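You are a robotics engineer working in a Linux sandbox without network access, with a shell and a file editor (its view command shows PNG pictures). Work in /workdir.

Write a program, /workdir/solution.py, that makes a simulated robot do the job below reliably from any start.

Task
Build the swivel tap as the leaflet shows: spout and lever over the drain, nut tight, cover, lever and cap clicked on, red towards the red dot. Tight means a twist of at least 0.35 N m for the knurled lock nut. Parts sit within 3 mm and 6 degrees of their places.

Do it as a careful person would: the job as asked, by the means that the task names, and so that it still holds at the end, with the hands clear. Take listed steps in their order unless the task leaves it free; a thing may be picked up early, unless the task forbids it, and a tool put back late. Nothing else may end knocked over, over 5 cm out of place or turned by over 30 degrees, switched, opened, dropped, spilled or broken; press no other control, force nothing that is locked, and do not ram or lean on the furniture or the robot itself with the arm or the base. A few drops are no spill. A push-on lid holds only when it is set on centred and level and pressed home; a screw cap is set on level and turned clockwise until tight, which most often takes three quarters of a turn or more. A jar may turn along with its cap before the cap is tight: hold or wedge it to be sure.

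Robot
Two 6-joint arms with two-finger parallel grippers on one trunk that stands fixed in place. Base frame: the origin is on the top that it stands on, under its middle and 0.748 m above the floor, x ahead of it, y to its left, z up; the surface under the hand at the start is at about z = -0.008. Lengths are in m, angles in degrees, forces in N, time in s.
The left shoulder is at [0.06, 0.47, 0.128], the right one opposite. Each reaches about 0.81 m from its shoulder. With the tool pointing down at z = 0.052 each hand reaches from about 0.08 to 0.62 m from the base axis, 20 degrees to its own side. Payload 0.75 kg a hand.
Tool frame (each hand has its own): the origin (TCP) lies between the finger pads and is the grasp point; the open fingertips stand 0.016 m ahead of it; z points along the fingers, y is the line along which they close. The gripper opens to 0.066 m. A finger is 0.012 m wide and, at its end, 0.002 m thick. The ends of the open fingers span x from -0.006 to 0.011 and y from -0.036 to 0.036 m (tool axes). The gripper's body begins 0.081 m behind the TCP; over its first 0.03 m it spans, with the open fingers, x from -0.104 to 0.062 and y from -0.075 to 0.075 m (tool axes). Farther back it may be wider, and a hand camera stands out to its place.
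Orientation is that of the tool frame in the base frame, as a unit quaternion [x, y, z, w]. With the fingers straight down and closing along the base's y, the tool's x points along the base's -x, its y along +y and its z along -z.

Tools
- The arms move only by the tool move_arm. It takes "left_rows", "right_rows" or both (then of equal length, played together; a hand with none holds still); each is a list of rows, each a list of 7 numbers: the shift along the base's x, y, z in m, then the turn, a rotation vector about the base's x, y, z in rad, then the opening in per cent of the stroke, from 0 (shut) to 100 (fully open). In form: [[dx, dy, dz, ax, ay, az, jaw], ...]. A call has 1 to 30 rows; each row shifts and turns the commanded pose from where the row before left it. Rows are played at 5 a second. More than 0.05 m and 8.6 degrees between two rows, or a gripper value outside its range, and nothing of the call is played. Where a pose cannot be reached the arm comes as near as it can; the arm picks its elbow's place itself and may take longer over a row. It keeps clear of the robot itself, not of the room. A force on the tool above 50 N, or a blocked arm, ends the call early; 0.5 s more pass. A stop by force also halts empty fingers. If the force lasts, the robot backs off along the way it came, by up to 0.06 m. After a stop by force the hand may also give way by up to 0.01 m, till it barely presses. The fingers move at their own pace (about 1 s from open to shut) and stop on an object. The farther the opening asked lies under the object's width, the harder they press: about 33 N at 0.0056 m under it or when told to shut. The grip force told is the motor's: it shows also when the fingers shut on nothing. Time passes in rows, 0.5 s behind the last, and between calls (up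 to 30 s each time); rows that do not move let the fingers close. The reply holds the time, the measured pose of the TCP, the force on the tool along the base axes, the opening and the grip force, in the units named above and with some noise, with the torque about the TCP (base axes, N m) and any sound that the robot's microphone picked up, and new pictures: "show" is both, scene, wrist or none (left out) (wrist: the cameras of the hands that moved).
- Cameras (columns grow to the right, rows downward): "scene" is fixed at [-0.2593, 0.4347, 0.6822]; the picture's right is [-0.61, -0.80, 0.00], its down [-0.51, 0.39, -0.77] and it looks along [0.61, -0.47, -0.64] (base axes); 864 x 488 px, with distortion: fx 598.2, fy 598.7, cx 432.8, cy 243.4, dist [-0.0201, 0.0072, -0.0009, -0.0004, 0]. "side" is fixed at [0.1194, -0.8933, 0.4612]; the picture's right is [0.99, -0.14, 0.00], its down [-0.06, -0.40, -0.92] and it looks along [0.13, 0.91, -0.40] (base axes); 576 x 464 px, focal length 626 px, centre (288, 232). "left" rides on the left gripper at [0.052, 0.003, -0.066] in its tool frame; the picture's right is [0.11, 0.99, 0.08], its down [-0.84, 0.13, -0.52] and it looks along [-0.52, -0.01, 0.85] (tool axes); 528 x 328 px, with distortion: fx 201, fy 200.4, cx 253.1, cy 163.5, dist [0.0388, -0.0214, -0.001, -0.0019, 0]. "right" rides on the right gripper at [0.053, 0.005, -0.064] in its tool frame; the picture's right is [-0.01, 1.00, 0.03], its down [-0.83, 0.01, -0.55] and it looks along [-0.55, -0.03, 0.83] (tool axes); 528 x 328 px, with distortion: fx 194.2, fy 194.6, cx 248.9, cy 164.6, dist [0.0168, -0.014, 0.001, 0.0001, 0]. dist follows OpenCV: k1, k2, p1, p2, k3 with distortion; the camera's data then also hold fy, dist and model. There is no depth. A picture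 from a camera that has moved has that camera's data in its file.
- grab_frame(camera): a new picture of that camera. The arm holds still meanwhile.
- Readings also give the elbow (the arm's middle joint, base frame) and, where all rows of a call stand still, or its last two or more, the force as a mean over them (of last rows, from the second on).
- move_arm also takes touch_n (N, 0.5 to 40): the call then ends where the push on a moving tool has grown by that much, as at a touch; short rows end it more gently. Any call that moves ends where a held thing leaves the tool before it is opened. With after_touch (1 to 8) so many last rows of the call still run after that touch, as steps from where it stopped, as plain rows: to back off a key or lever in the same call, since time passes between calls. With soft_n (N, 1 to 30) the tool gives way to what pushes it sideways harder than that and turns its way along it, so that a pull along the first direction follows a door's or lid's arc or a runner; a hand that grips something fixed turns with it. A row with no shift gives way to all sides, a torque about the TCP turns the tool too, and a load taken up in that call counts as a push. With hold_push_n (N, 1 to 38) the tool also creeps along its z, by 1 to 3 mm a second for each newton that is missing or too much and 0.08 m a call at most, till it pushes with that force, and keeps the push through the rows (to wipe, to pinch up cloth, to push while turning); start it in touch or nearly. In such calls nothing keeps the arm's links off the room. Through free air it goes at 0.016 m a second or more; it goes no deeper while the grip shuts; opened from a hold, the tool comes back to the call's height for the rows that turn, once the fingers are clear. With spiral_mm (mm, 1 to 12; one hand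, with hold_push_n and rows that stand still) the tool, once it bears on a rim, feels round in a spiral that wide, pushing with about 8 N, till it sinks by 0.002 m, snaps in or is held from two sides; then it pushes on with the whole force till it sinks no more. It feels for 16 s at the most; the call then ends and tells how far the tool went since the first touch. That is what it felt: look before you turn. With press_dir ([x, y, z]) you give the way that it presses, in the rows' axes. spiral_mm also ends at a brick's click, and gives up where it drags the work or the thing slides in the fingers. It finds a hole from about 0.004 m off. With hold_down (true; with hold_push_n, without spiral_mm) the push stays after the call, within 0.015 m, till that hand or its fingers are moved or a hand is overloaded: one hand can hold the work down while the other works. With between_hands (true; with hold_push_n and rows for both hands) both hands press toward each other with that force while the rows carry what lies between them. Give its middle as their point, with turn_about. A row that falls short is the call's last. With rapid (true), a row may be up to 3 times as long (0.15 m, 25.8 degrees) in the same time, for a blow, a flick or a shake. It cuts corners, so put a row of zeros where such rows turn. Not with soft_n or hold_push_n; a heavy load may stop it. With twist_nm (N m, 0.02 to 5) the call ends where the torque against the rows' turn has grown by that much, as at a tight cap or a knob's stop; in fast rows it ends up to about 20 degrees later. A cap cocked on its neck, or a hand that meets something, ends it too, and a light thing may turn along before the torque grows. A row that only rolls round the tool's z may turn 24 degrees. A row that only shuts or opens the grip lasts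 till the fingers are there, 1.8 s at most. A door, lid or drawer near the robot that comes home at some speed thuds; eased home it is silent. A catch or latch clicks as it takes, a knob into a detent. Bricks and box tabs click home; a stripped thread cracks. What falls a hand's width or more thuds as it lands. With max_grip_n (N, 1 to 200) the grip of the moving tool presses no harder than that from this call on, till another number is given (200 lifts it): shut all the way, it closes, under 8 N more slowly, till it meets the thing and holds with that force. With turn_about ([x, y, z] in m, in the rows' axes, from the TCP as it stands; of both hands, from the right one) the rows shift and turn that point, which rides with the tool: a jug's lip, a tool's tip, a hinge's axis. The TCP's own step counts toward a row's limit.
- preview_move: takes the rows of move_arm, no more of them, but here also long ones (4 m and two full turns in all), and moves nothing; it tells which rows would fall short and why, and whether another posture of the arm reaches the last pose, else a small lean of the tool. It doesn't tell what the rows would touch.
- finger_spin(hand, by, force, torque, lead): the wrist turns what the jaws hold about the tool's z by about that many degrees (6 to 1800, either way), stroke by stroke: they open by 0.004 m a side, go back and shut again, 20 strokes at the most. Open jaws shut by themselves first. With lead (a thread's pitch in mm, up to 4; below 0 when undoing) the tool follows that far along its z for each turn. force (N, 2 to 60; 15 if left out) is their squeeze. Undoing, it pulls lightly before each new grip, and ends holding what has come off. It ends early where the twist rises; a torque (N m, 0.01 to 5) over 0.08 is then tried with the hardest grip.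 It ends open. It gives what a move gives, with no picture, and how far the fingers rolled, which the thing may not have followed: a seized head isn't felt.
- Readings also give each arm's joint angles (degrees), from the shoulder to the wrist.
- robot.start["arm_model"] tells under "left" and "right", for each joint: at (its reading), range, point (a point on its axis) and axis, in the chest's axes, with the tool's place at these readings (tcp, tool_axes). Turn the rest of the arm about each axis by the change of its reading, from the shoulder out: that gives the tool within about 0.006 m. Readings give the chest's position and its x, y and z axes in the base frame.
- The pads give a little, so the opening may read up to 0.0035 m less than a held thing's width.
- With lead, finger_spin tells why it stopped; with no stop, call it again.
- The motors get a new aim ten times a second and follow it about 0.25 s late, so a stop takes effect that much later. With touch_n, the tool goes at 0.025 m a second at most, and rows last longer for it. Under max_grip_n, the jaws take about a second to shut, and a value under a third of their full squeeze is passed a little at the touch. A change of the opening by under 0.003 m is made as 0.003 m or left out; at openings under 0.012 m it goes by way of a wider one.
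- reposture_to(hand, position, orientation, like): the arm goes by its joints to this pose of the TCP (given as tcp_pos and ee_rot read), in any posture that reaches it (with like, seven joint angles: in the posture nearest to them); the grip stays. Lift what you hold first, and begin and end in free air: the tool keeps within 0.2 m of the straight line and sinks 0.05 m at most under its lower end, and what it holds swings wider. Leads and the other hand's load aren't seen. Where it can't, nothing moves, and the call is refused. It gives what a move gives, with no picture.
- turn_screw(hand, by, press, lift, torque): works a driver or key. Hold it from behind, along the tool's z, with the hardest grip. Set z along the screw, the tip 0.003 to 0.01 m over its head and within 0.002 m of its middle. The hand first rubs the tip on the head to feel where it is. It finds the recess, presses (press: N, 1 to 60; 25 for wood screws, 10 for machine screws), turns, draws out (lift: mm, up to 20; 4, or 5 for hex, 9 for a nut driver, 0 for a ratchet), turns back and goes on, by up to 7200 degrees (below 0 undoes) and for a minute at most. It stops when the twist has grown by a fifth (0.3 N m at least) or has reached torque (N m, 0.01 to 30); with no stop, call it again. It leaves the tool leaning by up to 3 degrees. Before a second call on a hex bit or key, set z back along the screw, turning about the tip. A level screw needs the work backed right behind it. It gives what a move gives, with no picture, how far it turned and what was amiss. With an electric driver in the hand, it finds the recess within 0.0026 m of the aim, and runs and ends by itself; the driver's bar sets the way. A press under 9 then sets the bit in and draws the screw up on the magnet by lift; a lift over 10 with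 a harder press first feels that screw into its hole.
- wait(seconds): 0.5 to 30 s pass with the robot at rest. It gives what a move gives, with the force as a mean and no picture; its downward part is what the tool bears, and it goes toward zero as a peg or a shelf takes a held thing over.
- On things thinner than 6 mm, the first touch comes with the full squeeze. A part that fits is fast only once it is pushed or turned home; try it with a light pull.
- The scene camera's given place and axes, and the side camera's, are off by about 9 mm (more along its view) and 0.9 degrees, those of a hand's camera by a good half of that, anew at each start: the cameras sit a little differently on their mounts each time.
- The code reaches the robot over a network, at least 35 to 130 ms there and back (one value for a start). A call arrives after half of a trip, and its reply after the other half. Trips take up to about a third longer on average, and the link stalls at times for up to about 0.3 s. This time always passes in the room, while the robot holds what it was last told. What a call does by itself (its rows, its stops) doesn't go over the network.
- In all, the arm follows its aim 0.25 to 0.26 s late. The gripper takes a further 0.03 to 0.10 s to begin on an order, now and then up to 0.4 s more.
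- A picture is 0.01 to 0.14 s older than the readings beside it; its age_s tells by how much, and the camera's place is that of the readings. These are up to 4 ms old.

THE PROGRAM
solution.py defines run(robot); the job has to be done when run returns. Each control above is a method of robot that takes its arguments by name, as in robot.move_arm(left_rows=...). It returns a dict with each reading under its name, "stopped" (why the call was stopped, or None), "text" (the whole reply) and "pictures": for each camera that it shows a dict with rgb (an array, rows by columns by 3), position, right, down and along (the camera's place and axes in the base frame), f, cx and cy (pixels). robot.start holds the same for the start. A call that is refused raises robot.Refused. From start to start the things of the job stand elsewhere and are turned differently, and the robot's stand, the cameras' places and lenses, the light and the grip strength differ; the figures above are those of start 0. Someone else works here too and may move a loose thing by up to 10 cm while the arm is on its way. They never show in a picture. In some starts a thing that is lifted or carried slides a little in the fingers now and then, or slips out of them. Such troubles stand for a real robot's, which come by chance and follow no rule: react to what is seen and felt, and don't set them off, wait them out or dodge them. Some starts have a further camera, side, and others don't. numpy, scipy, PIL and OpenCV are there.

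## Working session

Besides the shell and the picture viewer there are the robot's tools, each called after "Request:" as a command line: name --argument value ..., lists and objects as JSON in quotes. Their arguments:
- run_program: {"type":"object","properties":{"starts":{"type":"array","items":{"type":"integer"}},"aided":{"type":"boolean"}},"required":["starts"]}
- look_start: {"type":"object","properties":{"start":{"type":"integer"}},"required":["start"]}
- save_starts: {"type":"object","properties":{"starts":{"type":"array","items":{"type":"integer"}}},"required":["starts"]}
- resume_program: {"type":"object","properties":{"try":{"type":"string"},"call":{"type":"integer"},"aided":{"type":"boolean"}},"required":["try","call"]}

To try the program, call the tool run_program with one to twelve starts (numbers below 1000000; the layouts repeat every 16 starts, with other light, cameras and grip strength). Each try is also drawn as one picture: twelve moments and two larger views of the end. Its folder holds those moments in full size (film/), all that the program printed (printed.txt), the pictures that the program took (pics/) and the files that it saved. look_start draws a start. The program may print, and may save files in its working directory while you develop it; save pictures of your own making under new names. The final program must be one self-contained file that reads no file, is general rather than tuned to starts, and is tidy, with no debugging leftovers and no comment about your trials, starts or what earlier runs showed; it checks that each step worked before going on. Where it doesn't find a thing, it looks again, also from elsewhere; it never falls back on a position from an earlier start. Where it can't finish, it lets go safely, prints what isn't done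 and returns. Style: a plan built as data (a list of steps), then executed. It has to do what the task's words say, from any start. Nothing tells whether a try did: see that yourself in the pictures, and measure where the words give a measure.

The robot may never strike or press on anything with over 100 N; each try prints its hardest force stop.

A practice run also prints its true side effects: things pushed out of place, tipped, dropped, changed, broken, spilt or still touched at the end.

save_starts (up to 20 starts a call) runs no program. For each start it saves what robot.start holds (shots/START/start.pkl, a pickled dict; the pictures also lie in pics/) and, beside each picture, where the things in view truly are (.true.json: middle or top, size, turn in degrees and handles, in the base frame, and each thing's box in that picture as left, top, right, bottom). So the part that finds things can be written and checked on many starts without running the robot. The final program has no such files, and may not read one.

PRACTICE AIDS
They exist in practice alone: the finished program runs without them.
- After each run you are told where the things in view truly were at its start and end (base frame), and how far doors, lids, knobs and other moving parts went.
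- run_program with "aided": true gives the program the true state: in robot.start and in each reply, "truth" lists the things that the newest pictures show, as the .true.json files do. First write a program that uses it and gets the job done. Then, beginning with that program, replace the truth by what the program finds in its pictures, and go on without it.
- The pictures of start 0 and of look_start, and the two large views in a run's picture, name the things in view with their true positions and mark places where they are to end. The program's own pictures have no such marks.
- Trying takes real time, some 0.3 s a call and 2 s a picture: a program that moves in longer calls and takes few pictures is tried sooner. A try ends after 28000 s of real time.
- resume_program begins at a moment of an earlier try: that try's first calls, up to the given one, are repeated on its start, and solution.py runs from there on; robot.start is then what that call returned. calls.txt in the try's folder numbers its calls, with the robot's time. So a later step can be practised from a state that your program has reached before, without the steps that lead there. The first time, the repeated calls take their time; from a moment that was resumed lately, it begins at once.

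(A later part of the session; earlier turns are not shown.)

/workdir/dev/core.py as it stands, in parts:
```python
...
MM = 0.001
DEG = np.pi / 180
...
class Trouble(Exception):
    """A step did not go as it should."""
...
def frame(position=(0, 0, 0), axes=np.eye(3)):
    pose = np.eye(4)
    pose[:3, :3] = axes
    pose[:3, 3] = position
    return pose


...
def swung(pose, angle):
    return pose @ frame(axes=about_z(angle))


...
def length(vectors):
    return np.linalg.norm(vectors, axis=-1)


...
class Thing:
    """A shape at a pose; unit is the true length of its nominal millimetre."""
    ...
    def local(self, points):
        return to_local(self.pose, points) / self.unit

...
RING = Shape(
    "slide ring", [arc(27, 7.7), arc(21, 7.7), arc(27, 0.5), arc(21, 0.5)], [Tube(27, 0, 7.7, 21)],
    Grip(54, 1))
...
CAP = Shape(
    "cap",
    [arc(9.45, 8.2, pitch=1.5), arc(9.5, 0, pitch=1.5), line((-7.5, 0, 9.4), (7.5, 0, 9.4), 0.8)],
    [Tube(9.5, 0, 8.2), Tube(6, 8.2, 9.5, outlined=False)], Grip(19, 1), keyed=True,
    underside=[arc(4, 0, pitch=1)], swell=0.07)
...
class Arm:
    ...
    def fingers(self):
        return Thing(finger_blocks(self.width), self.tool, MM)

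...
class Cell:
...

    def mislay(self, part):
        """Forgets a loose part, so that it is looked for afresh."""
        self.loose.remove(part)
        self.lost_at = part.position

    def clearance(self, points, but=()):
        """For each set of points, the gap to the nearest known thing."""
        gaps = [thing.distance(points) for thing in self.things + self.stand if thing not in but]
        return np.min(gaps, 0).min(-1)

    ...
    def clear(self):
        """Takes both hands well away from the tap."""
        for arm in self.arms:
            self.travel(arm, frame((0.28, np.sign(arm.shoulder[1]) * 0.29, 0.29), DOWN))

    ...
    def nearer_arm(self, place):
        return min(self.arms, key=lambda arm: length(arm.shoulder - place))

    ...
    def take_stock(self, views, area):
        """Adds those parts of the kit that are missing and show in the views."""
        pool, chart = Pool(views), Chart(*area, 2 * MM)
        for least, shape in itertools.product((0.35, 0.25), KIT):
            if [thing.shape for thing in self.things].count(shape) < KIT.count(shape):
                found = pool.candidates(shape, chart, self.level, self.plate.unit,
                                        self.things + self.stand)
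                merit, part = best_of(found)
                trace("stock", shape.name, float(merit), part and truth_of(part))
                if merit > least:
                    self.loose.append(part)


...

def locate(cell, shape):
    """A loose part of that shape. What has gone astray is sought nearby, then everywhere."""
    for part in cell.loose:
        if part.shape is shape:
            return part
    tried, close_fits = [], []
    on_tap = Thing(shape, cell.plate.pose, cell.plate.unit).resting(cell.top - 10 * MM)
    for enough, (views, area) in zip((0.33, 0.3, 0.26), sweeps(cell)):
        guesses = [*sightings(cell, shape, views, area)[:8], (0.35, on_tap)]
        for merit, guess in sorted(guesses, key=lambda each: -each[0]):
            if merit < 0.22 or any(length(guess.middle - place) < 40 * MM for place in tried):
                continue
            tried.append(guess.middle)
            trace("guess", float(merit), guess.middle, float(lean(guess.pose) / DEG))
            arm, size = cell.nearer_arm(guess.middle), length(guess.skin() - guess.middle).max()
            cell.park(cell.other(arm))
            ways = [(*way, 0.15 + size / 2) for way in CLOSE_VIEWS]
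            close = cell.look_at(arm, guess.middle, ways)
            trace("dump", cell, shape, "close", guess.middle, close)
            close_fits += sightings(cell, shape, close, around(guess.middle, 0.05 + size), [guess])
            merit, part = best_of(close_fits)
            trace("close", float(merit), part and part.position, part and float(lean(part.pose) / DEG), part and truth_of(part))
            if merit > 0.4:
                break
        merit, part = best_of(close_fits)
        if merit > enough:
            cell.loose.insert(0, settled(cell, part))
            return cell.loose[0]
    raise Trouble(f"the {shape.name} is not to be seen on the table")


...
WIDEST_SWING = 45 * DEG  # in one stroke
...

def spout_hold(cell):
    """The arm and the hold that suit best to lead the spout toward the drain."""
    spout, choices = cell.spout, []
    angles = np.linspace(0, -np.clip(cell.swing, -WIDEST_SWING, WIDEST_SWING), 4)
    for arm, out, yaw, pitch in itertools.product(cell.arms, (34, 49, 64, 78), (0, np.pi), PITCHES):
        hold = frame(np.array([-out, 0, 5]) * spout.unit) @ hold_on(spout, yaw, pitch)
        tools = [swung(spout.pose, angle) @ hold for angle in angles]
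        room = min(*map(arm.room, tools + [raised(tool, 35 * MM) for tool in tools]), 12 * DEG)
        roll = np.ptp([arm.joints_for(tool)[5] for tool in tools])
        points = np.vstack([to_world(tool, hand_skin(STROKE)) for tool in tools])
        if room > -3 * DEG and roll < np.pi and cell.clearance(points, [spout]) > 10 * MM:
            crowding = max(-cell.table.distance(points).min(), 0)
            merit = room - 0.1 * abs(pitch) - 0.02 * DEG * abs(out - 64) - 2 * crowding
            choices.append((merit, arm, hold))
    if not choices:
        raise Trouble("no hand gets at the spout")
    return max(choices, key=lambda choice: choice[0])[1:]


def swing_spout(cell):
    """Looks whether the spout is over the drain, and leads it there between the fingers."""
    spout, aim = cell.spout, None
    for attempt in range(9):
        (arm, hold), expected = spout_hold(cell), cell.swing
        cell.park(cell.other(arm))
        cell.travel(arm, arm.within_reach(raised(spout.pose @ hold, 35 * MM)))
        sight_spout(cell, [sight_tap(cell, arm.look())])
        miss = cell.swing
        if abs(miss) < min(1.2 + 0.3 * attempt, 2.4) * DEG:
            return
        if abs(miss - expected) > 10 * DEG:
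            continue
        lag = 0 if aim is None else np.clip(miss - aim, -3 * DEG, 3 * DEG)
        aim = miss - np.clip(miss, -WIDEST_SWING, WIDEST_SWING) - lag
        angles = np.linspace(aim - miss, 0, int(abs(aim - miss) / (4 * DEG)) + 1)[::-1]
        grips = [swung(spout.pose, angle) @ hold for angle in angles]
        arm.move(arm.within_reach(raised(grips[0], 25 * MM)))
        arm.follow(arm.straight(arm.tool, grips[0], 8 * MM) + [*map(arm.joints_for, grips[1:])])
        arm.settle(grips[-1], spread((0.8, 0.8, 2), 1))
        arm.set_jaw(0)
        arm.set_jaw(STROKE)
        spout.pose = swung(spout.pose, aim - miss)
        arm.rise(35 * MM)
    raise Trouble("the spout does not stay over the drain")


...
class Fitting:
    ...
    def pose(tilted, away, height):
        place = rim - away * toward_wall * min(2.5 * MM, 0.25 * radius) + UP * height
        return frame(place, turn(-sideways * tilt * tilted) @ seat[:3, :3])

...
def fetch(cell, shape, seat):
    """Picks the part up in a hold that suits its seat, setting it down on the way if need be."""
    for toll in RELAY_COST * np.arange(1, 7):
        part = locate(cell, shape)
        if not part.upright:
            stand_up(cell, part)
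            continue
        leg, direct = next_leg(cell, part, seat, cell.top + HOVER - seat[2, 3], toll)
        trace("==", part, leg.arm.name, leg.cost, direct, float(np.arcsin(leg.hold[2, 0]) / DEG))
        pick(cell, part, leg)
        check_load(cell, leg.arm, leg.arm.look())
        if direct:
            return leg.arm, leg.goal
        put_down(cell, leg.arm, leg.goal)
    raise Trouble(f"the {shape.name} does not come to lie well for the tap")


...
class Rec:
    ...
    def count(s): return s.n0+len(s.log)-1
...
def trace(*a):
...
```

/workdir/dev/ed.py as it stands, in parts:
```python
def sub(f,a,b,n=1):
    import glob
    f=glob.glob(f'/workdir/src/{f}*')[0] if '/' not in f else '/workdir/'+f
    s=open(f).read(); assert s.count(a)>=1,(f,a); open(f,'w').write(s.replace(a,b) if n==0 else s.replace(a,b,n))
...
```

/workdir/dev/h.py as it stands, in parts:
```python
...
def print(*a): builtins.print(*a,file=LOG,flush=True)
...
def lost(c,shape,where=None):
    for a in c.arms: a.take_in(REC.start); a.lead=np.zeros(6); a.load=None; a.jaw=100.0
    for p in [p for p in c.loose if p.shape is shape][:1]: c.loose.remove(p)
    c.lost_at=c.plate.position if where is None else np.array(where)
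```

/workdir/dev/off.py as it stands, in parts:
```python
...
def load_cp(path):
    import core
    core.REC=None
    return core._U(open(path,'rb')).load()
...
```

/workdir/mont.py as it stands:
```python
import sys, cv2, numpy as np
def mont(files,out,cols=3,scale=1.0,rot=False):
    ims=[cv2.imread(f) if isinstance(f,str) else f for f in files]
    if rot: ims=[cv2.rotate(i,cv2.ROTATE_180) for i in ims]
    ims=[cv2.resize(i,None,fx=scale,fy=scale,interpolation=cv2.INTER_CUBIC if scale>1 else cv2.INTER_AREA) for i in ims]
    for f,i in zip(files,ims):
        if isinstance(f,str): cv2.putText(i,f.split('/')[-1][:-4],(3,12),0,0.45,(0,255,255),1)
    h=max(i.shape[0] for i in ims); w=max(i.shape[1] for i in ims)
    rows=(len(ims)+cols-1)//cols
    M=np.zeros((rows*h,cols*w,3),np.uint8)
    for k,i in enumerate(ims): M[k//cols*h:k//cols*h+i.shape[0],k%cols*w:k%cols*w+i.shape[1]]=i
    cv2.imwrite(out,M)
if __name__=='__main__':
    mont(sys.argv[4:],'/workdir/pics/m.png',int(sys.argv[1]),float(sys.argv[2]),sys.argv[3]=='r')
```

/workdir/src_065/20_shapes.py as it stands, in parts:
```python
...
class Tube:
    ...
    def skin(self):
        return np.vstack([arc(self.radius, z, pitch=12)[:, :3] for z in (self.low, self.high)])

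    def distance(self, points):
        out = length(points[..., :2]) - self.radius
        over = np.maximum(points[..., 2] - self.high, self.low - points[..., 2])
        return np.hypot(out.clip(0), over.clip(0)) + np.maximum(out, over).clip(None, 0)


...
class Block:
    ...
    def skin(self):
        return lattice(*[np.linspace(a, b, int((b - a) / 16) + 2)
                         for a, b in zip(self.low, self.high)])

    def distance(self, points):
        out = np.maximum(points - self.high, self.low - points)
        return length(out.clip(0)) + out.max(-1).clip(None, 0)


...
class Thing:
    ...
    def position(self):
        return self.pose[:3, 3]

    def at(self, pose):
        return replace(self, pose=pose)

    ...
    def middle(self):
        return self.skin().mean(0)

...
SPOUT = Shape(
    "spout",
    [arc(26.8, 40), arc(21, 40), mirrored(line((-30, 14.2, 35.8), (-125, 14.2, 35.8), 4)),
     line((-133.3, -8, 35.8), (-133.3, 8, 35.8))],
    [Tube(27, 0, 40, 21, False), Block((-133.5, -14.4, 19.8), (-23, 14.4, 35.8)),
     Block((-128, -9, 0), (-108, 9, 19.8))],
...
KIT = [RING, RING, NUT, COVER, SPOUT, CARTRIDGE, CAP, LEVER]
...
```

```bash
cd /workdir && cat src/55_table.py && grep -n "SPOUT = " -A16 src/20_shapes.py && sed -n '/^class Thing/,$p' src/20_shapes.py && cat dev/h.py state.sh dev/ed.py
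```

```text
# ---------------------------------------------------------------- free space

POLE = Shape("pole", [], [Tube(58, 0, 85), Tube(30, 85, 500)])
ARM_FOOT = Shape(
    "arm foot", [], [Block((-110, -105, -10), (105, 105, 15)), Tube(115, 0, 90), Tube(80, 0, 140)])


def table_pixels(view):
    """The pixels that have the hue and the brightness of the table top."""
    red, _, blue = np.log(cv2.GaussianBlur(view.rgb, (0, 0), 1.5) + 5).transpose(2, 0, 1)
    bluish = blue - red > np.percentile((blue - red)[view.mask > 0], 90) - 0.2
    return np.float32(bluish & (blue > np.median(blue[bluish & (view.mask > 0)]) - 0.5))


class Table:
    """The table's level, where it is bare and where large things stand that are not parts."""

    def __init__(self, views, level, known):
        self.level = level
        self.chart = chart = Chart((-0.1, -0.75), (0.8, 0.75), 10 * MM)
        votes = voters = 0
        for view in views:
            pixels = view.project(chart.points(level))
            votes = votes + view.shows(pixels) * view.sample(pixels, table_pixels(view))
            voters = voters + view.shows(pixels)
        bare = votes > 0.35 * voters
        for thing, height in itertools.product(known, (5 * MM, 25 * MM)):
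            bare |= thing.distance(chart.points(level + height)) < 30 * MM
        self.spots = chart.points(level)[distance_transform_edt(bare) * chart.pitch > 45 * MM]
        taken = binary_opening(~bare & (chart.places[..., 0] > 0.2), np.ones((4, 4)))
        self.room = (distance_transform_edt(~taken) - distance_transform_edt(taken)).T * chart.pitch

    def distance(self, points):
        """How far points are, seen from above, from the large things."""
        cells = np.moveaxis((points[..., :2] - self.chart.low) / self.chart.pitch, -1, 0)
        return map_coordinates(self.room, cells, order=1, mode="nearest")


222:SPOUT = Shape(
223-    "spout",
224-    [arc(26.8, 40), arc(21, 40), mirrored(line((-30, 14.2, 35.8), (-125, 14.2, 35.8), 4)),
225-     line((-133.3, -8, 35.8), (-133.3, 8, 35.8))],
226-    [Tube(27, 0, 40, 21, False), Block((-133.5, -14.4, 19.8), (-23, 14.4, 35.8)),
227-     Block((-128, -9, 0), (-108, 9, 19.8))],
228-    Grip(28.8, 17, out=46), keyed=True,
229-    underside=[arc(26.8, 0), arc(21, 0), arc(10, 1, -118), line((27, 0, 1), (27, 0, 39)),
230-               mirrored(line((-30, 14.2, 19.8), (-125, 14.2, 19.8), 3))])
231-CARTRIDGE = Shape(
232-    "cartridge",
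233-    [arc(14.1, 0), arc(15.1, 12.4), arc(15.1, 34.2), arc(10.7, 45.8),
234-     line((-4, -4, 60), (-4, 4, 60), 1), line((4, -4, 60), (4, 4, 60), 1),
235-     line((-18.5, -3, 28.5), (-18.5, 3, 28.5), 1),
236-     mirrored(line((-4, 4, 60), (4, 4, 60), 1), line((-15.5, 3, 28.5), (-18.5, 3, 28.5), 1),
237-              line((-4, 4, 47), (-4, 4, 59), 1.5), line((4, 4, 47), (4, 4, 59), 1.5),
238-              line((-18.5, 3, 22), (-18.5, 3, 28), 1.5))],
class Thing:
    """A shape at a pose; unit is the true length of its nominal millimetre."""
    shape: Shape
    pose: np.ndarray
    unit: float

    @property
    def position(self):
        return self.pose[:3, 3]

    def at(self, pose):
        return replace(self, pose=pose)

    def world(self, points):
        return to_world(self.pose, np.asarray(points) * self.unit)

    def skin(self):
        return self.world(self.shape.skin())

    @property
    def middle(self):
        return self.skin().mean(0)

    @property
    def upright(self):
        return lean(self.pose) < 1 * DEG

    def resting(self, level):
        """This thing, raised or lowered until its lowest point is at that level."""
        return self.at(raised(self.pose, level - self.skin()[:, 2].min()))

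    def local(self, points):
        return to_local(self.pose, points) / self.unit

    def hides(self, points, eye, margin):
        points, eye = self.local(points), self.local(eye)
        hidden = np.zeros(len(points), bool)
        for solid in self.shape.solids:
            hidden |= solid.hides(points, eye, margin)
        return hidden

    def distance(self, points):
        points = self.local(points)
        return np.min([solid.distance(points) for solid in self.shape.solids], 0) * self.unit

    def edges(self, eye, others=()):
        """Points and tangents of the edges that can be seen from eye."""
        outlines = [edge for solid in self.shape.solids for edge in solid.outline(self.local(eye))]
        underside = self.shape.underside if lean(self.pose) > 45 * DEG else ()
        edges = np.vstack([*self.shape.edges, *outlines, *underside])
        points = self.world(edges[:, :3])
        hidden = self.hides(points, eye, -0.3)
        for other in others:
            hidden |= other.hides(points, eye, 1.0) & (other.distance(points) > 1.5 * MM)
            hidden |= other.hides(points, eye, -0.3)
        return points[~hidden], edges[~hidden, 3:] @ self.pose[:3, :3].T


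PLATE_THICKNESS = 10.0
DOT = np.array([-20.0, 48.0, 0.2])
DRAIN = np.array([-118.0, 0.0, 2.0])

PLATE = Shape(
    "plate",
    [mirrored(line((-155, 69.5, 0), (44, 69.5, 0), 5), arc(8.8, DOT[2], *DOT[:2])),
     line((-159.6, -64, 0), (-159.6, 64, 0), 5), line((49, -64, 0), (49, 64, 0), 5),
     arc(14.7, DRAIN[2], DRAIN[0], pitch=3), arc(21.9, 0.5, DRAIN[0], pitch=4),
     arc(26.9, 35.8, pitch=4), arc(15.5, 102.5, span=(-160, 160))],
    [Block((-159.6, -69.5, -PLATE_THICKNESS), (49, 69.5, 0)), Tube(33, 0, 4, outlined=False),
     Tube(26.9, 0, 35.8, outlined=False), Tube(20.45, 36, 88), Tube(18, 88, 102.5, 15.5, False)])
RING = Shape(
    "slide ring", [arc(27, 7.7), arc(21, 7.7), arc(27, 0.5), arc(21, 0.5)], [Tube(27, 0, 7.7, 21)],
    Grip(54, 1))
SPOUT = Shape(
    "spout",
    [arc(26.8, 40), arc(21, 40), mirrored(line((-30, 14.2, 35.8), (-125, 14.2, 35.8), 4)),
     line((-133.3, -8, 35.8), (-133.3, 8, 35.8))],
    [Tube(27, 0, 40, 21, False), Block((-133.5, -14.4, 19.8), (-23, 14.4, 35.8)),
     Block((-128, -9, 0), (-108, 9, 19.8))],
    Grip(28.8, 17, out=46), keyed=True,
    underside=[arc(26.8, 0), arc(21, 0), arc(10, 1, -118), line((27, 0, 1), (27, 0, 39)),
               mirrored(line((-30, 14.2, 19.8), (-125, 14.2, 19.8), 3))])
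CARTRIDGE = Shape(
    "cartridge",
    [arc(14.1, 0), arc(15.1, 12.4), arc(15.1, 34.2), arc(10.7, 45.8),
     line((-4, -4, 60), (-4, 4, 60), 1), line((4, -4, 60), (4, 4, 60), 1),
     line((-18.5, -3, 28.5), (-18.5, 3, 28.5), 1),
     mirrored(line((-4, 4, 60), (4, 4, 60), 1), line((-15.5, 3, 28.5), (-18.5, 3, 28.5), 1),
              line((-4, 4, 47), (-4, 4, 59), 1.5), line((4, 4, 47), (4, 4, 59), 1.5),
              line((-18.5, 3, 22), (-18.5, 3, 28), 1.5))],
    [Tube(15.1, 3, 34.2), Tube(10.7, 34.2, 45.8), Block((-4, -4, 45.8), (4, 4, 60)),
     Block((-18.5, -3, 21), (-15, 3, 28.5)), Tube(14.1, 0, 3, outlined=False)],
    Grip(21, 35.5), keyed=True)
NUT = Shape(
    "lock nut", [arc(22.6, 15), arc(10.75, 15, pitch=1.5), arc(22.6, 0)],
    [Tube(22.6, 0, 15, 18), Tube(20, 12.2, 15, 10.75, False)], Grip(46, 1.5),
    underside=[arc(18, 0)])
COVER = Shape(
    "cover", [arc(26.5, 0), arc(11, 25, pitch=1.2)],
    [Tube(26.5, 0, 18.2, 24), Dome(26.5, 18.2, 24.4, 11)], Grip(54, 3),
    underside=[arc(24, 0)], swell=0.02)
LEVER = Shape(
    "lever",
    [arc(22.9, 22, span=(-140, 140)), arc(25, 19.6, span=(-140, 140), pitch=4), arc(25, 0),
     arc(3.9, 26.3, pitch=1.5), mirrored(line((-25, 11.3, 21.8), (-81, 11.3, 21), 3)),
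     line((-87.2, -7, 21), (-87.2, 7, 21))],
    [Tube(25, 0, 19.6), Tube(22.9, 19.6, 22, outlined=False), Tube(3, 22, 28, outlined=False),
     Block((-87.2, -11.9, 15), (-22, 11.9, 21))],
    Grip(50, 3), keyed=True, swell=0.02,
    underside=[arc(4.8, 0, pitch=1.5), mirrored(line((-26, 11.6, 15), (-81, 11.6, 15), 3))])
CAP = Shape(
    "cap",
    [arc(9.45, 8.2, pitch=1.5), arc(9.5, 0, pitch=1.5), line((-7.5, 0, 9.4), (7.5, 0, 9.4), 0.8)],
    [Tube(9.5, 0, 8.2), Tube(6, 8.2, 9.5, outlined=False)], Grip(19, 1), keyed=True,
    underside=[arc(4, 0, pitch=1)], swell=0.07)
KIT = [RING, RING, NUT, COVER, SPOUT, CARTRIDGE, CAP, LEVER]


def hand_skin(width):
    """Points on the fingers, the camera, the gripper's body and the wrist, in the tool frame."""
    finger = np.vstack([lattice(np.linspace(0.356 * z - 7, 12.4 - 0.19 * z, 3),
                                [0, min(9.5 - 0.467 * z, 35)], [z])
                        for z in (16, 8, 0, -10, -25, -40, -60)]) + [0, width / 2 / MM, 0]
    blocks = [Block((35, -22, -80), (75, 22, -58)), Block((-104, -75, -96), (62, 75, -81))]
    wrist = [arc(45, z, pitch=30)[:, :3] for z in (-130, -170, -210, -240)]
    return np.vstack([finger, finger * [1, -1, 1], *[b.skin() for b in blocks], *wrist]) * MM


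def finger_blocks(width):
    """Both fingers as solids in the tool frame."""
    y = width / 2 / MM
    spans = [(z, sorted([side * y, side * (y + 9.5 - 0.467 * z)]))
             for z in (6, -6, -20, -36, -54) for side in (-1, 1)]
    blocks = [Block((0.356 * z - 7, low, z), (12.4 - 0.19 * z, high, 0.87 * z + 11))
              for z, (low, high) in spans]
    return Shape("fingers", [], blocks)


def finger_shape(width):
    """The straight outlines of both fingers in the tool frame, at an opening of width metres."""
    y = width / 2 / MM
    edges = [line((9.54, y + 0.53, 14), (17.0, y + 18.73, -25), 1.5)]
    if width > 25 * MM:
        edges += [line((8, y - 0.2, 15), (0, y - 0.2, 15), 1.3),
                  line((-1, y - 0.2, 15), (-18.8, y + 4.66, -35), 1.8)]
    return Shape("fingers", [mirrored(*edges)], [])


def finger_outlines(width):
    """Polygons in the tool frame that cover the fingers as their own camera sees them."""
    corners = np.array([(-23.5, 6, -48), (-1, -0.2, 15), (9.2, -0.2, 15), (19.5, 25.5, -39),
                        (21, 70, -38), (-10, 70, -60)]) * MM + [0, width / 2, 0]
    outline = np.vstack([np.linspace(a, b, 12) for a, b in zip(corners, corners[1:])])
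    return outline, outline * [1, -1, 1]


import traceback, builtins
LOG=open('log.txt','w')
def print(*a): builtins.print(*a,file=LOG,flush=True)
def say(*a): print(*a); builtins.print(*a)
Arm.gentle=False
def dump(cell,name,*more):
    _P(open(name,'wb')).dump((cell,more,REC.count(),list(REC.start['pictures'])))
_trace=trace
def trace(*a):
    if a[0]=='dump': dump(a[1],f'drop_{REC.count()}.pkl',*a[2:],None)
    else: _trace(*a)
def truly(c,out=print):
    REC.grab_frame(camera='scene'); u=c.plate.unit; o=[]
    for t in REC.truth:
        if t['name'] in SHAPES:
            P=true_pose(t,u); l=c.plate.local(P[:3,3])
            if length(l[:2])<30: o.append((l[2],f"{t['name'].split()[-1]} z{l[2]:.1f}"+(f" a{wrap(heading(P)-heading(c.plate.pose))/DEG:.0f}" if SHAPES[t['name']].keyed else '')+(f" t{t['tilt']}" if t['tilt'] else '')))
    out('   TRUE',', '.join(s for _,s in sorted(o)))
def run(robot):
    r=Rec(robot); t0=time.time(); c=None
    try:
        if STATE: c,(i0,)=restore(); i0=FIRST or i0; after(c)
        else: c=Cell(r); i0=0
        for i,(name,do,*f) in list(enumerate(PLAN))[i0:LAST]:
            if i: checkpoint(c,i)
            for k in range(ATTEMPTS):
                try: do(c,*f); print('DONE',name,r.count(),round(time.time()-t0)); truly(c); break
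                except Trouble as e: say('TROUBLE',r.count(),str(e)[:70]); recover(c)
            else: say('GAVE UP',name); c.clear(); break
            if not i: print('plate',c.plate.position,c.plate.unit,c.red_side,len(c.loose))
    except Exception: say(traceback.format_exc()[-500:])
    finally: r.save()
    say('calls',r.count(),'t',round(time.time()-t0))
    if c and c.plate: truly(c,say)
LAST=99; FIRST=0

def after(c): pass
def lost(c,shape,where=None):
    for a in c.arms: a.take_in(REC.start); a.lead=np.zeros(6); a.load=None; a.jaw=100.0
    for p in [p for p in c.loose if p.shape is shape][:1]: c.loose.remove(p)
    c.lost_at=c.plate.position if where is None else np.array(where)
#!/bin/sh
# usage: state.sh runs/NNN/cp_X.pkl  -> appends the state to solution.py
python3 -c "
import base64,zlib,sys
print('STATE=',base64.b64encode(zlib.compress(open(sys.argv[1],'rb').read())))" $1 >> /workdir/solution.py
def sub(f,a,b,n=1):
    import glob
    f=glob.glob(f'/workdir/src/{f}*')[0] if '/' not in f else '/workdir/'+f
    s=open(f).read(); assert s.count(a)>=1,(f,a); open(f,'w').write(s.replace(a,b) if n==0 else s.replace(a,b,n))
def cut(f,a,b,new):
    import glob
    f=glob.glob(f'/workdir/src/{f}*')[0]; s=open(f).read(); i=s.index(a); j=s.index(b,i+1) if b else len(s)
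    open(f,'w').write(s[:i]+new+s[j:])
```

```bash
cd /workdir && cat src/57_finding.py src/58_tumbled.py; ls runs/066_start517 | head -40; cat runs/065_start517/printed.txt | cut -c1-200 | head -20; cat runs/066_start517/printed.txt | cut -c1-200 | head
```

```text
# ---------------------------------------------------------------- finding parts

# A tint is how much lighter, warmer and more purple than the table a surface looks.
TINT_AXES = np.float32([[1 / 3, 1 / 3, 1 / 3], [1, 0, -1], [0.5, -1, 0.5]])
BARE, BLACK, HOLE = (-0.05, 0, 0), (-0.7, 0.22, 0), (-1.15, 0.22, 0)
CHROME, WHITE, BRASS = (-0.12, 0.45, 0), (0.1, 0.43, 0), (-0.25, 1.05, -0.17)
RED, BLUE, BRASS_HOLE = (-0.4, 1.0, 0.3), (-0.3, -0.3, 0.25), (-1.15, 0.55, -0.07)
SLIDING = spread((3, 3, 0), (0, 0, 4))  # the freedom of a fit to a part on a known level


@dataclass
class Look:
    """A part from above: circles of these radii at one height, and patches with their tints."""
    height: float
    radii: list
    patches: list


LOOKS = {
    RING: Look(7.7, [27, 21], [(arc(24, 7.7), BLACK), (arc(5, 0), BARE)]),
    SPOUT: Look(40, [26.8, 21], [(arc(24, 40), CHROME), (arc(12, 40), HOLE),
                                 (mirrored(line((-35, 10, 35.8), (-125, 10, 35.8), 9)), CHROME)]),
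    CARTRIDGE: Look(34.2, [15.1], [(arc(10, 34.2), WHITE), (arc(2, 58), BRASS),
                                   (line((-17.5, -2, 27), (-17.5, 2, 27)), RED)]),
    NUT: Look(15, [22.6, 10.75], [(arc(17, 15), BRASS), (arc(6, 15), BRASS_HOLE)]),
    COVER: Look(24.4, [11], [(arc(17, 24.4), CHROME), (arc(6, 24.4), HOLE)]),
    LEVER: Look(22, [22.9], [(arc(12, 22), CHROME), (arc(1, 25), BRASS),
                             (mirrored(line((-30, 8, 21), (-82, 8, 21), 6)), CHROME)]),
    CAP: Look(8.2, [9.45], [(arc(3, 9, 0, 5), RED), (arc(3, 9, 0, -5), BLUE)]),
}


def best_of(found):
    """The best of several (merit, part)."""
    return max(found, key=lambda each: each[0], default=(0, None))


def likeness(tints, wanted):
    tolerance = [0.35, 0.1, 0.06] + np.abs(wanted) * [0, 0.25, 0.3]
    misses = (tints.clip([-1.3, -0.35, -0.2], [0.3, 1.1, 0.35]) - wanted) / tolerance
    return 1 / (1 + (misses ** 2).sum(-1) / 3)


def circle_strength(field, radius):
    """For each cell, how well the edge field agrees with a circle of that many cells around it."""
    steps = np.arange(-int(radius) - 3, int(radius) + 4)
    offsets = np.stack(np.meshgrid(steps, steps), -1)
    band = np.exp(-((length(offsets) - radius) / 0.8) ** 2)
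    kernel = doubled(offsets) * (band / band.sum() / (length(offsets) ** 2 + 1e-9))[..., None]
    return sum(cv2.filter2D(field[..., axis], -1, kernel[..., axis]) for axis in (0, 1))


def pooled(views, points, read):
    """The mean of what is read from each view at a table of points."""
    total, weights = 0, 0.3
    for view in views:
        pixels = view.project(points)
        nearness = (view.eye - points)[..., 2].clip(0) / length(view.eye - points) ** 3
        weight = np.float32(view.shows(pixels) * nearness)[..., None]
        total, weights = total + weight * read(view, pixels), weights + weight
    return total / weights


class Pool:
    """Pictures of the table taken together; at each point the nearest and steepest count most."""

    def __init__(self, views):
        self.views, self.tints = views, {}
        self.fields = {view: edge_field(view.rgb) for view in views}
        for view in views:
            tints = np.log(view.rgb + 10) @ TINT_AXES.T
            self.tints[view] = tints - np.median(tints[table_pixels(view) * view.mask > 0], 0)

    def tints_at(self, view, pixels):
        return view.sample(pixels, self.tints[view])

    def nearest(self, place):
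        seeing = [view for view in self.views if view.shows(view.project(place))]
        return sorted(seeing, key=lambda view: length(view.eye - place))[:6]

    def tint_match(self, views, part, turns):
        """For each turn of the part, how well the tints agree with its look."""
        matches = []
        for patch, wanted in LOOKS[part.shape].patches:
            tints = pooled(views, part.world(patch[:, :3] @ turns), self.tints_at)
            matches.append(likeness(tints, wanted).mean(1))
        return np.exp(np.log(matches).mean(0))

    def edge_match(self, views, part, turns):
        """For each turn of the part, how well the pictures' edges run along its own."""
        edges = np.vstack(part.shape.edges)
        onward = part.world((edges[:, :3] + 0.1 * edges[:, 3:]) @ turns)

        def agreement(view, pixels):
            along = view.project(onward) - pixels
            along /= length(along)[..., None] + 1e-12
            return -(view.sample(pixels, self.fields[view]) * doubled(along)).sum(2, keepdims=True)

        return pooled(views, part.world(edges[:, :3] @ turns), agreement).mean((1, 2))

    def candidates(self, shape, chart, level, unit, others):
        """Where a part may stand on that level clear of the others, as (merit, part)."""
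        look = LOOKS[shape]
        field = pooled(self.views, chart.points(level + look.height * unit),
                       lambda view, pixels: edge_field(view.sample(pixels), 0.6))
        score = sum(circle_strength(field, radius * unit / chart.pitch) for radius in look.radii)
        for other in others:
            score[other.distance(chart.points(level + 7 * MM)) < 6 * MM] = 0
        turns = np.array([about_z(yaw * DEG) for yaw in range(0, 360, 2 if shape.keyed else 360)])
        score[score < maximum_filter(score, 3)] = 0
        for _, place in chart.peaks(score, 24, 5 * MM):
            part = Thing(shape, frame((*place, level)), unit)
            views = self.nearest(part.world(UP * look.height))
            tinted = self.tint_match(views, part, turns) if views else np.zeros(1)
            if tinted.max() > 0.3:
                best = (tinted + 2 * self.edge_match(views, part, turns)).argmax()
                fit = fit_edges(views, part.at(frame(part.position, turns[best].T)), SLIDING,
                                (3, 2, 1.5), others)
                share = fit.matched / max(fit.shown, sum(map(len, shape.edges)))
                yield share * self.tint_match(views, fit.thing, turns[:1])[0], fit.thing


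def purple(view, points):
    """For each row of points, how far red or blue outweigh green there."""
    rgb = view.sample(view.project(points))
    return (rgb @ [1, -2, 1] / (rgb.sum(-1) + 60)).mean(1)


def lug_turns(view, cartridge):
    """The ways the cartridge may be turned: its lug where the view shows red, or else behind it."""
    ways = [cartridge.at(swung(cartridge.pose, yaw * DEG)) for yaw in range(0, 360, 6)]
    likely = purple(view, [way.world([(-17.3, -1, 26.5), (-17.3, 1, 26.5)]) for way in ways]) > 0.07
    if not likely.any():
        eyes = np.array([way.local(view.eye)[:2] for way in ways])
        likely = eyes[:, 0] > 0.2 * length(eyes)
    return ways[:1] if likely[0] else itertools.compress(ways, likely)


def turned_to_red(view, cap):
    """The cap, turned so that its red half and the border to its blue half are as pictured."""
    def redness(points):
        rgb = view.sample(view.project(cap.world(points))[None], method=cv2.INTER_CUBIC)[0]
        return rgb[:, 0] - rgb[:, 2]

    ring = arc(5, 9.4, pitch=0.8)[:, :3]
    x, y, _ = redness(ring) @ ring
    cap = cap.at(swung(cap.pose, np.arctan2(-x, y)))
    along, offset = np.arange(-7.5, 7.6, 0.5), 0
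    for reach in (3, 1.5):
        across = offset + np.arange(-reach, reach, 0.1)
        rise = np.diff(redness(lattice(along, across, [9.4])).reshape(len(along), -1)).clip(0) ** 2
        clearness = rise.sum(1) + 1e-9
        slope, offset = np.polyfit(along, rise @ across[1:] / clearness, 1,
                                   w=np.sqrt(np.minimum(clearness, np.median(clearness))))
        cap = cap.at(swung(cap.pose, np.arctan(slope)))
    return cap


# ---------------------------------------------------------------- finding fallen parts

ROLLS = np.array([0, 20, 50, 90, 160, 180]) * DEG
LAYER = 6 * MM
# points inside each part, which show its tints whichever way it lies
CORES = {
    RING: [(arc(24, 4, pitch=12), BLACK)],
    SPOUT: [(line((-28, 0, 26), (-125, 0, 26), 12), CHROME)],
    CARTRIDGE: [(arc(5, 6), (-0.2, -0.3, 0)), (arc(5, 28), WHITE), (arc(1, 55), BRASS)],
    NUT: [(arc(19, 7.5, pitch=12), BRASS)],
    COVER: [(arc(19, 15, pitch=12), CHROME)],
    LEVER: [(arc(12, 12, pitch=12), CHROME), (line((-30, 0, 18), (-82, 0, 18), 10), CHROME)],
    CAP: [(arc(6.5, 3, pitch=5), CHROME)],
}


def postures(shape):
    """Axes for all the ways in which a part may come to rest. A long one rests on its far end."""
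    if shape in (SPOUT, LEVER):
        ways = lattice(np.arange(0, 360, 3) * DEG, np.array([0, 90, -90, 180]) * DEG)
        return [about_z(yaw) @ about_y(-7 * DEG * abs(np.sin(0.85 * roll))) @ about_x(roll)
                for yaw, roll in ways]
    rolls = ROLLS[ROLLS < 100 * DEG] if shape is RING else ROLLS
    ways = lattice(np.arange(0, 360, 12) * DEG, rolls, np.arange(3 if shape is CAP else 1) * 2.1)
    return [about_z(yaw) @ about_x(roll) @ about_z(spin) for yaw, roll, spin in ways]


def rough_poses(pool, part, chart, levels, allowed):
    """Lays the part in every posture over the allowed cells. Gives the likeliest of each kind."""
    layers = [chart.points(levels[0] + index * LAYER) for index in range(14)]
    fields = [pooled(pool.views, points, lambda view, pixels: edge_field(view.sample(pixels), 0.7))
              for points in layers]
    fields = np.float32(fields).reshape(-1, 2)
    tints = np.float32([pooled(pool.views, points, pool.tints_at) for points in layers])
    likenesses = [likeness(tints, wanted).ravel() for _, wanted in CORES[part.shape]]

    def read(values, cells, points):
        steps = np.round((points - levels[0] * UP) / [chart.pitch, chart.pitch, LAYER]).astype(int)
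        offsets = steps @ [1, allowed.shape[1], allowed.size]
        return values.take(cells[:, None] + offsets, 0, mode="wrap")

    found = []
    for axes, level in itertools.product(postures(part.shape), levels):
        laid, cells = part.at(frame(axes=axes)).resting(level), np.flatnonzero(allowed)
        tinted = np.mean([read(values, cells, laid.world(core[:, :3])).mean(1)
                          for values, (core, _) in zip(likenesses, CORES[part.shape])], 0)
        cells, tinted = cells[tinted >= 0.5 * tinted.max()], tinted[tinted >= 0.5 * tinted.max()]
        points, tangents = laid.edges(0.3 * UP)
        scores = -np.tensordot(read(fields, cells, points), doubled(tangents)) * tinted ** 0.5
        place = chart.places.reshape(-1, 2)[cells[scores.argmax()]]
        found.append((scores.max() / len(points), laid.at(frame((*place, 0)) @ laid.pose)))
    kinds = [], [], []  # standing, lying and upside down
    for _, laid in sorted(found, key=lambda each: -each[0]):
        kind = kinds[round(lean(laid.pose) / (90 * DEG))]
        if len(kind) < 10 and all(length(laid.middle - other.middle) > 8 * MM
                                  or laid.pose[:3, 2] @ other.pose[:3, 2] < 0.9 for other in kind):
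            kind.append(laid)
    return sum(kinds, [])


def confirmed(views, thing, others):
    """The share of a thing's edges that the views confirm, alike for edges of all directions."""
    shown, matched = 10 * np.eye(2), np.zeros((2, 2))
    for view in views:
        own = fit_edges([view], thing, spread(0.3, 0), (2.5, 1.5), others).thing
        _, pixels, normals = view.outline(own, others)
        if len(pixels):
            offsets, contrast = view.nearest_edges(pixels, normals, 1.5)
            ways = normals @ view.pose[:2, :2].T
            found = (np.abs(offsets) < 0.7) & (contrast > max(4, 2 * view.grain))
            shown += ways.T @ ways
            matched += ways[found].T @ ways[found]
    return np.sqrt(max(np.linalg.det(matched), 0) / np.linalg.det(shown))


def fit_fallen(pool, part, freedom, others):
    """Fits a part that may lie in any way. Gives (merit, part)."""
    views = pool.nearest(part.middle)
    if not views:
        return 0, part
    part = fit_edges(views, part, freedom, (6, 4, 3, 2, 1.5), others, frame(part.middle)).thing
    tinted = [likeness(pooled(views, part.world(core[None, :, :3]), pool.tints_at), wanted).mean()
              for core, wanted in CORES[part.shape]]
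    if lean(part.pose) < 45 * DEG and (part.position[2] < 30 * MM or part.shape is CAP):
        tinted = pool.tint_match(views, part, np.eye(3)[None])
    return confirmed(views, part, others) * np.mean(tinted) ** 0.5, part


calls.txt
cp_121.pkl
cp_167.pkl
cp_67.pkl
drop_184.pkl
film
film.png
log.txt
pics
printed.txt
rec.pkl
solution.py
Done: find the plate and the parts.
Trouble with the step 'slide the first ring onto the body': stopped in row 22 (left hand): the held thing left the tool; the commanded pose is now the measured one.
Done: slide the first ring onto the body.
Trouble with the step 'slide the spout on, over the drain': the spout is not where it was seen.
Done: slide the spout on, over the drain.
Trouble with the step 'slide the second ring on': the slide ring is not to be seen on the table.
Trouble with the step 'slide the second ring on': the slide ring is not to be seen on the table.
Trouble with the step 'slide the second ring on': the slide ring is not to be seen on the table.
Trouble with the step 'slide the second ring on': the slide ring is not to be seen on the table.
Trouble with the step 'slide the second ring on': the slide ring is not to be seen on the table.
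Trouble with the step 'slide the second ring on': the slide ring is not to be seen on the table.
Not done: slide the second ring on; set the cartridge in, its lug in the notch; set the lock nut on its thread; tighten the lock nut; swing the spout over the drain; set the cover on; click the cover 
TROUBLE 69 the slide ring is not where it was seen
calls 228 t 317
   TRUE ring z34.9, spout z39.1 a-1 t2, ring z82.7 t2
```

```bash
cd /workdir/dev && cat > e90.py <<'EOF'
from ed import sub, cut
sub('60','''    def mislay(self, part):''','''    def lacks(self, shape):
        return [thing.shape for thing in self.things].count(shape) < KIT.count(shape)

    def mislay(self, part):''')
sub('60','''            if [thing.shape for thing in self.things].count(shape) < KIT.count(shape):
''','''            if self.lacks(shape):
''')
sub('65','''def locate(cell, shape):
    """A loose part of that shape. What has gone astray is sought nearby, then everywhere."""
    for part in cell.loose:
        if part.shape is shape:
            return part
''','''def seek(cell, shape):
    """Adds a part that has gone astray to the loose ones, if it shows nearby or anywhere else."""
''')
sub('65','''            arm, size = cell.nearer_arm(guess.middle)''','''            uncover(cell, guess)
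            arm, size = cell.nearer_arm(guess.middle)''')
sub('65','''            return cell.loose[0]
    raise Trouble''','''            return


def locate(cell, shape):
    """A loose part of that shape. Of the two rings, one that has gone astray comes first."""
    if cell.lacks(shape):
        seek(cell, shape)
    for part in cell.loose:
        if part.shape is shape:
            return part
    raise Trouble''')
sub('78','''def spout_hold(cell):
    """The arm and the hold that suit best to lead the spout toward the drain."""
    spout, choices = cell.spout, []
    angles = np.linspace(0, -np.clip(cell.swing, -WIDEST_SWING, WIDEST_SWING), 4)
''','''def spout_hold(cell, miss):
    """The arm and the hold that suit best to lead the spout back by that angle."""
    spout, choices = cell.spout, []
    angles = np.linspace(0, -np.clip(miss, -WIDEST_SWING, WIDEST_SWING), 4)
''')
sub('78','''def swing_spout(cell):
    """Looks whether the spout is over the drain, and leads it there between the fingers."""
''','''def swing_spout(cell, aside=0.0):
    """Leads the spout between the fingers until it is seen over the drain, or that far aside."""
''')
sub('78','''        (arm, hold), expected = spout_hold(cell), cell.swing
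''','''        expected = cell.swing - aside
        arm, hold = spout_hold(cell, expected)
''')
sub('78','''        miss = cell.swing
        if abs(miss) < min(1.2 + 0.3 * attempt, 2.4) * DEG:
''','''        miss = cell.swing - aside
        if abs(miss) < (10 if aside else min(1.2 + 0.3 * attempt, 2.4)) * DEG:
''')
sub('78','''    raise Trouble("the spout does not stay over the drain")
''','''    raise Trouble("the spout does not stay where it is led")


def uncover(cell, part):
    """Swings the spout aside if it hangs over a fallen part."""
    if not (spout := cell.spout) or part.middle[2] > spout.position[2]:
        return

    def merit(aside):
        turns = np.linspace(0, aside - cell.swing, 12)
        sweep = np.array([spout.at(swung(spout.pose, angle)).skin() for angle in turns])
        sweep = sweep[:, SPOUT.skin()[:, 0] < -40]
        room = min(cell.clearance(sweep, [cell.plate, *cell.built]).min(),
                   cell.table.distance(sweep).min())
        if turns.any() and room < 8 * MM:
            return -np.inf
        beside = length((part.skin()[:, None] - sweep[-1])[..., :2]).min()
        return min(beside, 25 * MM) - 8 * MM * abs(turns[-1]) / WIDEST_SWING

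    aside = max([cell.swing, *np.array([-2, -1, 1, 2]) * WIDEST_SWING], key=merit)
    trace("uncover", part, float(cell.swing / DEG), float(aside / DEG))
    if abs(aside - cell.swing) > 12 * DEG:
        swing_spout(cell, aside)
''')
sub('80','''        part = locate(cell, shape)
''','''        part = locate(cell, shape)
        uncover(cell, part)
''')
EOF
PYTHONPATH=. python3 e90.py && cd .. && sed -n '/^class Block/,/^class Thing/p' src/20_shapes.py | grep -n "def skin" -A8; sed -n '/^class Tube/,/^class Block/p' src/20_shapes.py | grep -n "def skin" -A6; cat dev/off.py | head -60; ls runs/06[34]*/cp_*
```

```text
14:    def skin(self):
15-        return lattice(*[np.linspace(a, b, int((b - a) / 16) + 2)
16-                         for a, b in zip(self.low, self.high)])
17-
18-    def distance(self, points):
19-        out = np.maximum(points - self.high, self.low - points)
20-        return length(out.clip(0)) + out.max(-1).clip(None, 0)
21-
22-
--
53:    def skin(self):
54-        return np.vstack([solid.skin() for solid in self.solids])
55-
56-
57-@dataclass(eq=False)
58-class Thing:
35:    def skin(self):
36-        return np.vstack([arc(self.radius, z, pitch=12)[:, :3] for z in (self.low, self.high)])
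37-
38-    def distance(self, points):
39-        out = length(points[..., :2]) - self.radius
40-        over = np.maximum(points[..., 2] - self.high, self.low - points[..., 2])
41-        return np.hypot(out.clip(0), over.clip(0)) + np.maximum(out, over).clip(None, 0)
import sys,pickle,glob,json,numpy as np,cv2
sys.path.insert(0,'/workdir'); sys.path.insert(0,'/workdir/dev')
from mont import mont
from scipy.spatial.transform import Rotation as Rot
np.set_printoptions(precision=4,suppress=True,linewidth=200)
def pics(run):
    f=glob.glob(f'/workdir/runs/{run}*/log.pkl')[0]
    return [e[1] for e in pickle.load(open(f,'rb')) if e[0]=='pic']
def bgr(p): return np.ascontiguousarray(p['rgb'][:,:,::-1])
def KD(p): return np.array([[p['f'],0,p['cx']],[0,p.get('fy',p['f']),p['cy']],[0,0,1]]),np.array(p.get('dist',np.zeros(5)),float)
def pose(p): return np.array([p['right'],p['down'],p['along']]).T,np.array(p['position'])
class End(Exception): pass
class Replay:
    class Refused(Exception): pass
    def __init__(s,run): s.log=pickle.load(open(glob.glob(f'/workdir/runs/{run}/rec.pkl')[0],'rb')); s.start=s.log[0][2]; s.i=0
    def __getattr__(s,n):
        def f(**k):
            s.i+=1
            if s.i>=len(s.log) or s.log[s.i][0]!=n: raise End(f'diverged at {s.i}')
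            return s.log[s.i][2]
        return f
def closeups(run):
    from core import View
    pp,unit,o=pickle.load(open(f'/workdir/runs/{run}/close.pkl','rb')); out=[]
    for n,P,d in o:
        v=View.__new__(View); vars(v).update(d); out.append((n,P,v))
    return pp,unit,out
def crop(v,p,rad,things=(),size=300,others=(),gam=0.8):
    c=v.project(np.array(p)); r=rad*v.focal[0]/((np.array(p)-v.eye)@v.pose[:3,2]); k=size/(2*r)
    M=np.array([[k,0,size/2-k*c[0]],[0,k,size/2-k*c[1]]])
    if v.arm is not None: M=np.array([[-k,0,size/2+k*c[0]],[0,-k,size/2+k*c[1]]])
    im=cv2.warpAffine((255*(v.rgb[:,:,::-1]/255)**gam).astype(np.uint8),M,(size,size),flags=cv2.INTER_CUBIC)
    for t,col in zip(things,[(0,255,0),(0,255,255),(255,0,255),(255,255,0)]*5):
        for u in v.outline(t,[o for o in others if o is not t])[1]@M[:,:2].T+M[:,2]: cv2.circle(im,tuple(int(x) for x in u*16),12,col,-1,cv2.LINE_AA,4)
    return im
def load_cp(path):
    import core
    core.REC=None
    return core._U(open(path,'rb')).load()
def rec(run): return pickle.load(open(f'/workdir/runs/{run}/rec.pkl','rb'))
def view_at(cell,log,i):
    n,k,r=log[i]; name=k.get('camera') or list(r['pictures'])[0]
    import core
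    if name in('scene','side'): return core.View(r['pictures'][name])
    a=cell.arms[name=='right']; j=i
    while f'{name}_width' not in log[j][2]: j-=1
    a.take_in(log[j][2]); return a.view_of(r['pictures'][name])
def saved_view(cell,run,name,width):
    d=json.load(open(f'/workdir/runs/{run}/pics/{name}.json')); d['rgb']=cv2.imread(f'/workdir/runs/{run}/pics/{name}.png')[:,:,::-1]
    a=cell.arms['right' in name]; a.width=width; return a.view_of(d)
runs/063_start500/cp_115.pkl
runs/063_start500/cp_165.pkl
runs/063_start500/cp_211.pkl
runs/063_start500/cp_65.pkl
runs/063_start510/cp_117.pkl
runs/063_start510/cp_247.pkl
runs/063_start510/cp_296.pkl
runs/063_start510/cp_338.pkl
runs/063_start510/cp_373.pkl
runs/063_start510/cp_68.pkl
runs/063_start511/cp_114.pkl
runs/063_start511/cp_221.pkl
runs/063_start511/cp_259.pkl
runs/063_start511/cp_308.pkl
runs/063_start511/cp_349.pkl
runs/063_start511/cp_67.pkl
runs/064_start500/cp_211.pkl
runs/064_start500/cp_319.pkl
runs/064_start500/cp_387.pkl
```

```bash
cd /workdir && sed -n 225,246p runs/065_start517/calls.txt | cut -c1-170; cat build.sh; grep -n "def restore" -A22 dev/dbg.py; grep -n "def checkpoint" -A8 dev/dbg.py
```

```text
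225 561.5 s move_arm
226 561.6 s grab_frame
227 564.5 s move_arm
228 564.6 s grab_frame
229 569.4 s move_arm
230 569.5 s grab_frame
231 575.4 s move_arm
232 575.5 s grab_frame
233 581.3 s move_arm
234 581.5 s grab_frame
235 612.7 s move_arm
236 619.3 s move_arm
237 619.4 s grab_frame
238 624.3 s move_arm
239 624.4 s grab_frame
240 628.9 s move_arm
241 629.0 s grab_frame
242 634.4 s move_arm
243 634.5 s grab_frame
244 648.5 s move_arm
245 652.7 s move_arm
246 652.8 s grab_frame
#!/bin/sh
# usage: build.sh [dev files appended]
cd /workdir; cat src/*.py dev/dbg.py > dev/core.py; cat src/*.py "$@" > solution.py; python3 -m py_compile solution.py
53:def restore():
54-    import base64,io,zlib
55-    cell,more,REC.n0,names=_U(io.BytesIO(zlib.decompress(base64.b64decode(STATE)))).load(); REC.start=dict(REC.start,pictures=dict.fromkeys(names)); return cell,more
56-STATE=None
50:def checkpoint(cell,*more,quiet=False):
51-    _P(open(f'cp_{REC.count()}.pkl','wb')).dump((cell,more,REC.count(),list(REC.start['pictures'])))
52-    print('checkpoint',REC.count(),more[0])
53-def restore():
54-    import base64,io,zlib
55-    cell,more,REC.n0,names=_U(io.BytesIO(zlib.decompress(base64.b64decode(STATE)))).load(); REC.start=dict(REC.start,pictures=dict.fromkeys(names)); return cell,more
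56-STATE=None
```

```bash
cd /workdir && sed -n 185,224p runs/065_start517/calls.txt | cut -c1-100 | paste - - ; ls runs/065_start517/pics | sed -n 55,80p | paste -s; cat > dev/t86.py <<'EOF'
from off import *
import core
from core import *
c,*_=load_cp('/workdir/runs/066_start517/cp_167.pkl')
core.trace=lambda *a:None
print(c.plate.unit,c.swing/DEG,[(p.shape.name,c.plate.local(p.position).round()) for p in c.loose])
out=[]
core.swing_spout=lambda cell,aside:out.append(round(aside/DEG))
for shape in (RING,CAP):
    print(shape.name)
    for y in range(-60,61,15):
        row=[]
        for x in range(-170,-20,15):
            out.clear(); uncover(c,Thing(shape,c.plate.pose@frame(np.array([x,y,0])*c.plate.unit),c.plate.unit)); row.append(f'{out[0] if out else 0:4d}')
        print(f'{y:4d}',''.join(row))
EOF
./build.sh dev/dbg.py dev/h.py && cd dev && timeout 300 python3 t86.py
```

```text
185 473.0 s move_arm	186 474.4 s move_arm
187 475.7 s move_arm	188 476.9 s move_arm
189 478.1 s move_arm	190 479.4 s move_arm
191 480.6 s move_arm	192 481.8 s move_arm
193 483.0 s move_arm	194 484.2 s move_arm
195 485.5 s move_arm	196 489.3 s move_arm
197 490.5 s move_arm	198 491.7 s move_arm
199 492.9 s move_arm	200 494.4 s move_arm
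201 494.5 s grab_frame	202 494.6 s grab_frame
203 496.0 s move_arm	204 498.4 s move_arm
205 498.5 s grab_frame	206 498.7 s grab_frame
207 507.0 s move_arm	208 508.8 s move_arm
209 515.6 s move_arm	210 518.9 s move_arm
211 519.0 s grab_frame	212 525.2 s move_arm
213 525.4 s grab_frame	214 528.2 s move_arm
215 528.3 s grab_frame	216 533.2 s move_arm
217 533.3 s grab_frame	218 539.1 s move_arm
219 539.3 s grab_frame	220 545.2 s move_arm
221 545.4 s grab_frame	222 550.2 s move_arm
223 555.1 s move_arm	224 555.2 s grab_frame
066_right.json	066_right.png	070_right.json	070_right.png	072_right.json	072_right.png	075_right.json	075_right.png	077_right.json	077_right.png	080_right.json	080_right.png	083_right.json	083_right.png	088_left.json	088_left.png	090_left.json	090_left.png	101_left.json	101_left.png	111_left.json	111_left.png	114_left.json	114_left.png	121_left.json	121_left.png
0.0009405447260617299 0.42578492545158203 [('lock nut', array([-127., -399.,  -10.])), ('cover', array([-156., -149.,  -10.])), ('cartridge', array([   8., -116.,  -10.])), ('cap', array([ 152., -226.,  -10.])), ('lever', array([ -55., -198.,  -10.]))]
slide ring
 -60    0   0   0   0   0   0   0   0   0   0
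 -45    0  45  45 -45 -45 -45 -45 -45 -45 -45
 -30   45  45  45 -45 -45 -45 -45 -45 -45 -45
 -15   45  45  45  45 -45 -45 -45 -45 -90 -45
   0   45  45  45  45  45  45 -90 -90 -90 -90
  15   45  45  45  45  45  45  45  45 -90  45
  30   45  45  45  45  45  45  45  45  45  45
  45    0  45  45  45  45  45  45  45  45  45
  60    0   0   0   0   0   0   0   0   0   0
cap
 -60    0   0   0   0   0   0   0   0   0   0
 -45    0   0   0   0   0   0   0   0   0   0
 -30    0  45  45  45  45 -45 -45 -45 -45 -45
 -15    0  45  45  45  45  45 -45 -45 -45 -45
   0    0  45  45  45  45  45  45  45  45  45
  15    0  45  45  45  45  45  45  45  45  45
  30    0  45  45  45  45  45  45  45  45  45
  45    0   0   0   0   0   0   0   0   0   0
  60    0   0   0   0   0   0   0   0   0   0
```

```bash
cd /workdir/dev && cat > e91.py <<'EOF'
from ed import sub, cut
sub('78','''        return min(beside, 25 * MM) - 8 * MM''','''        return min(beside, 25 * MM) + 0.05 * beside - 8 * MM''')
EOF
PYTHONPATH=. python3 e91.py && cd .. && ./build.sh dev/dbg.py dev/h.py && ./state.sh runs/066_start517/cp_167.pkl && cat >> solution.py <<'EOF'
def after(c): lost(c,RING)
LAST=5
EOF
```

```text
(no output)
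```

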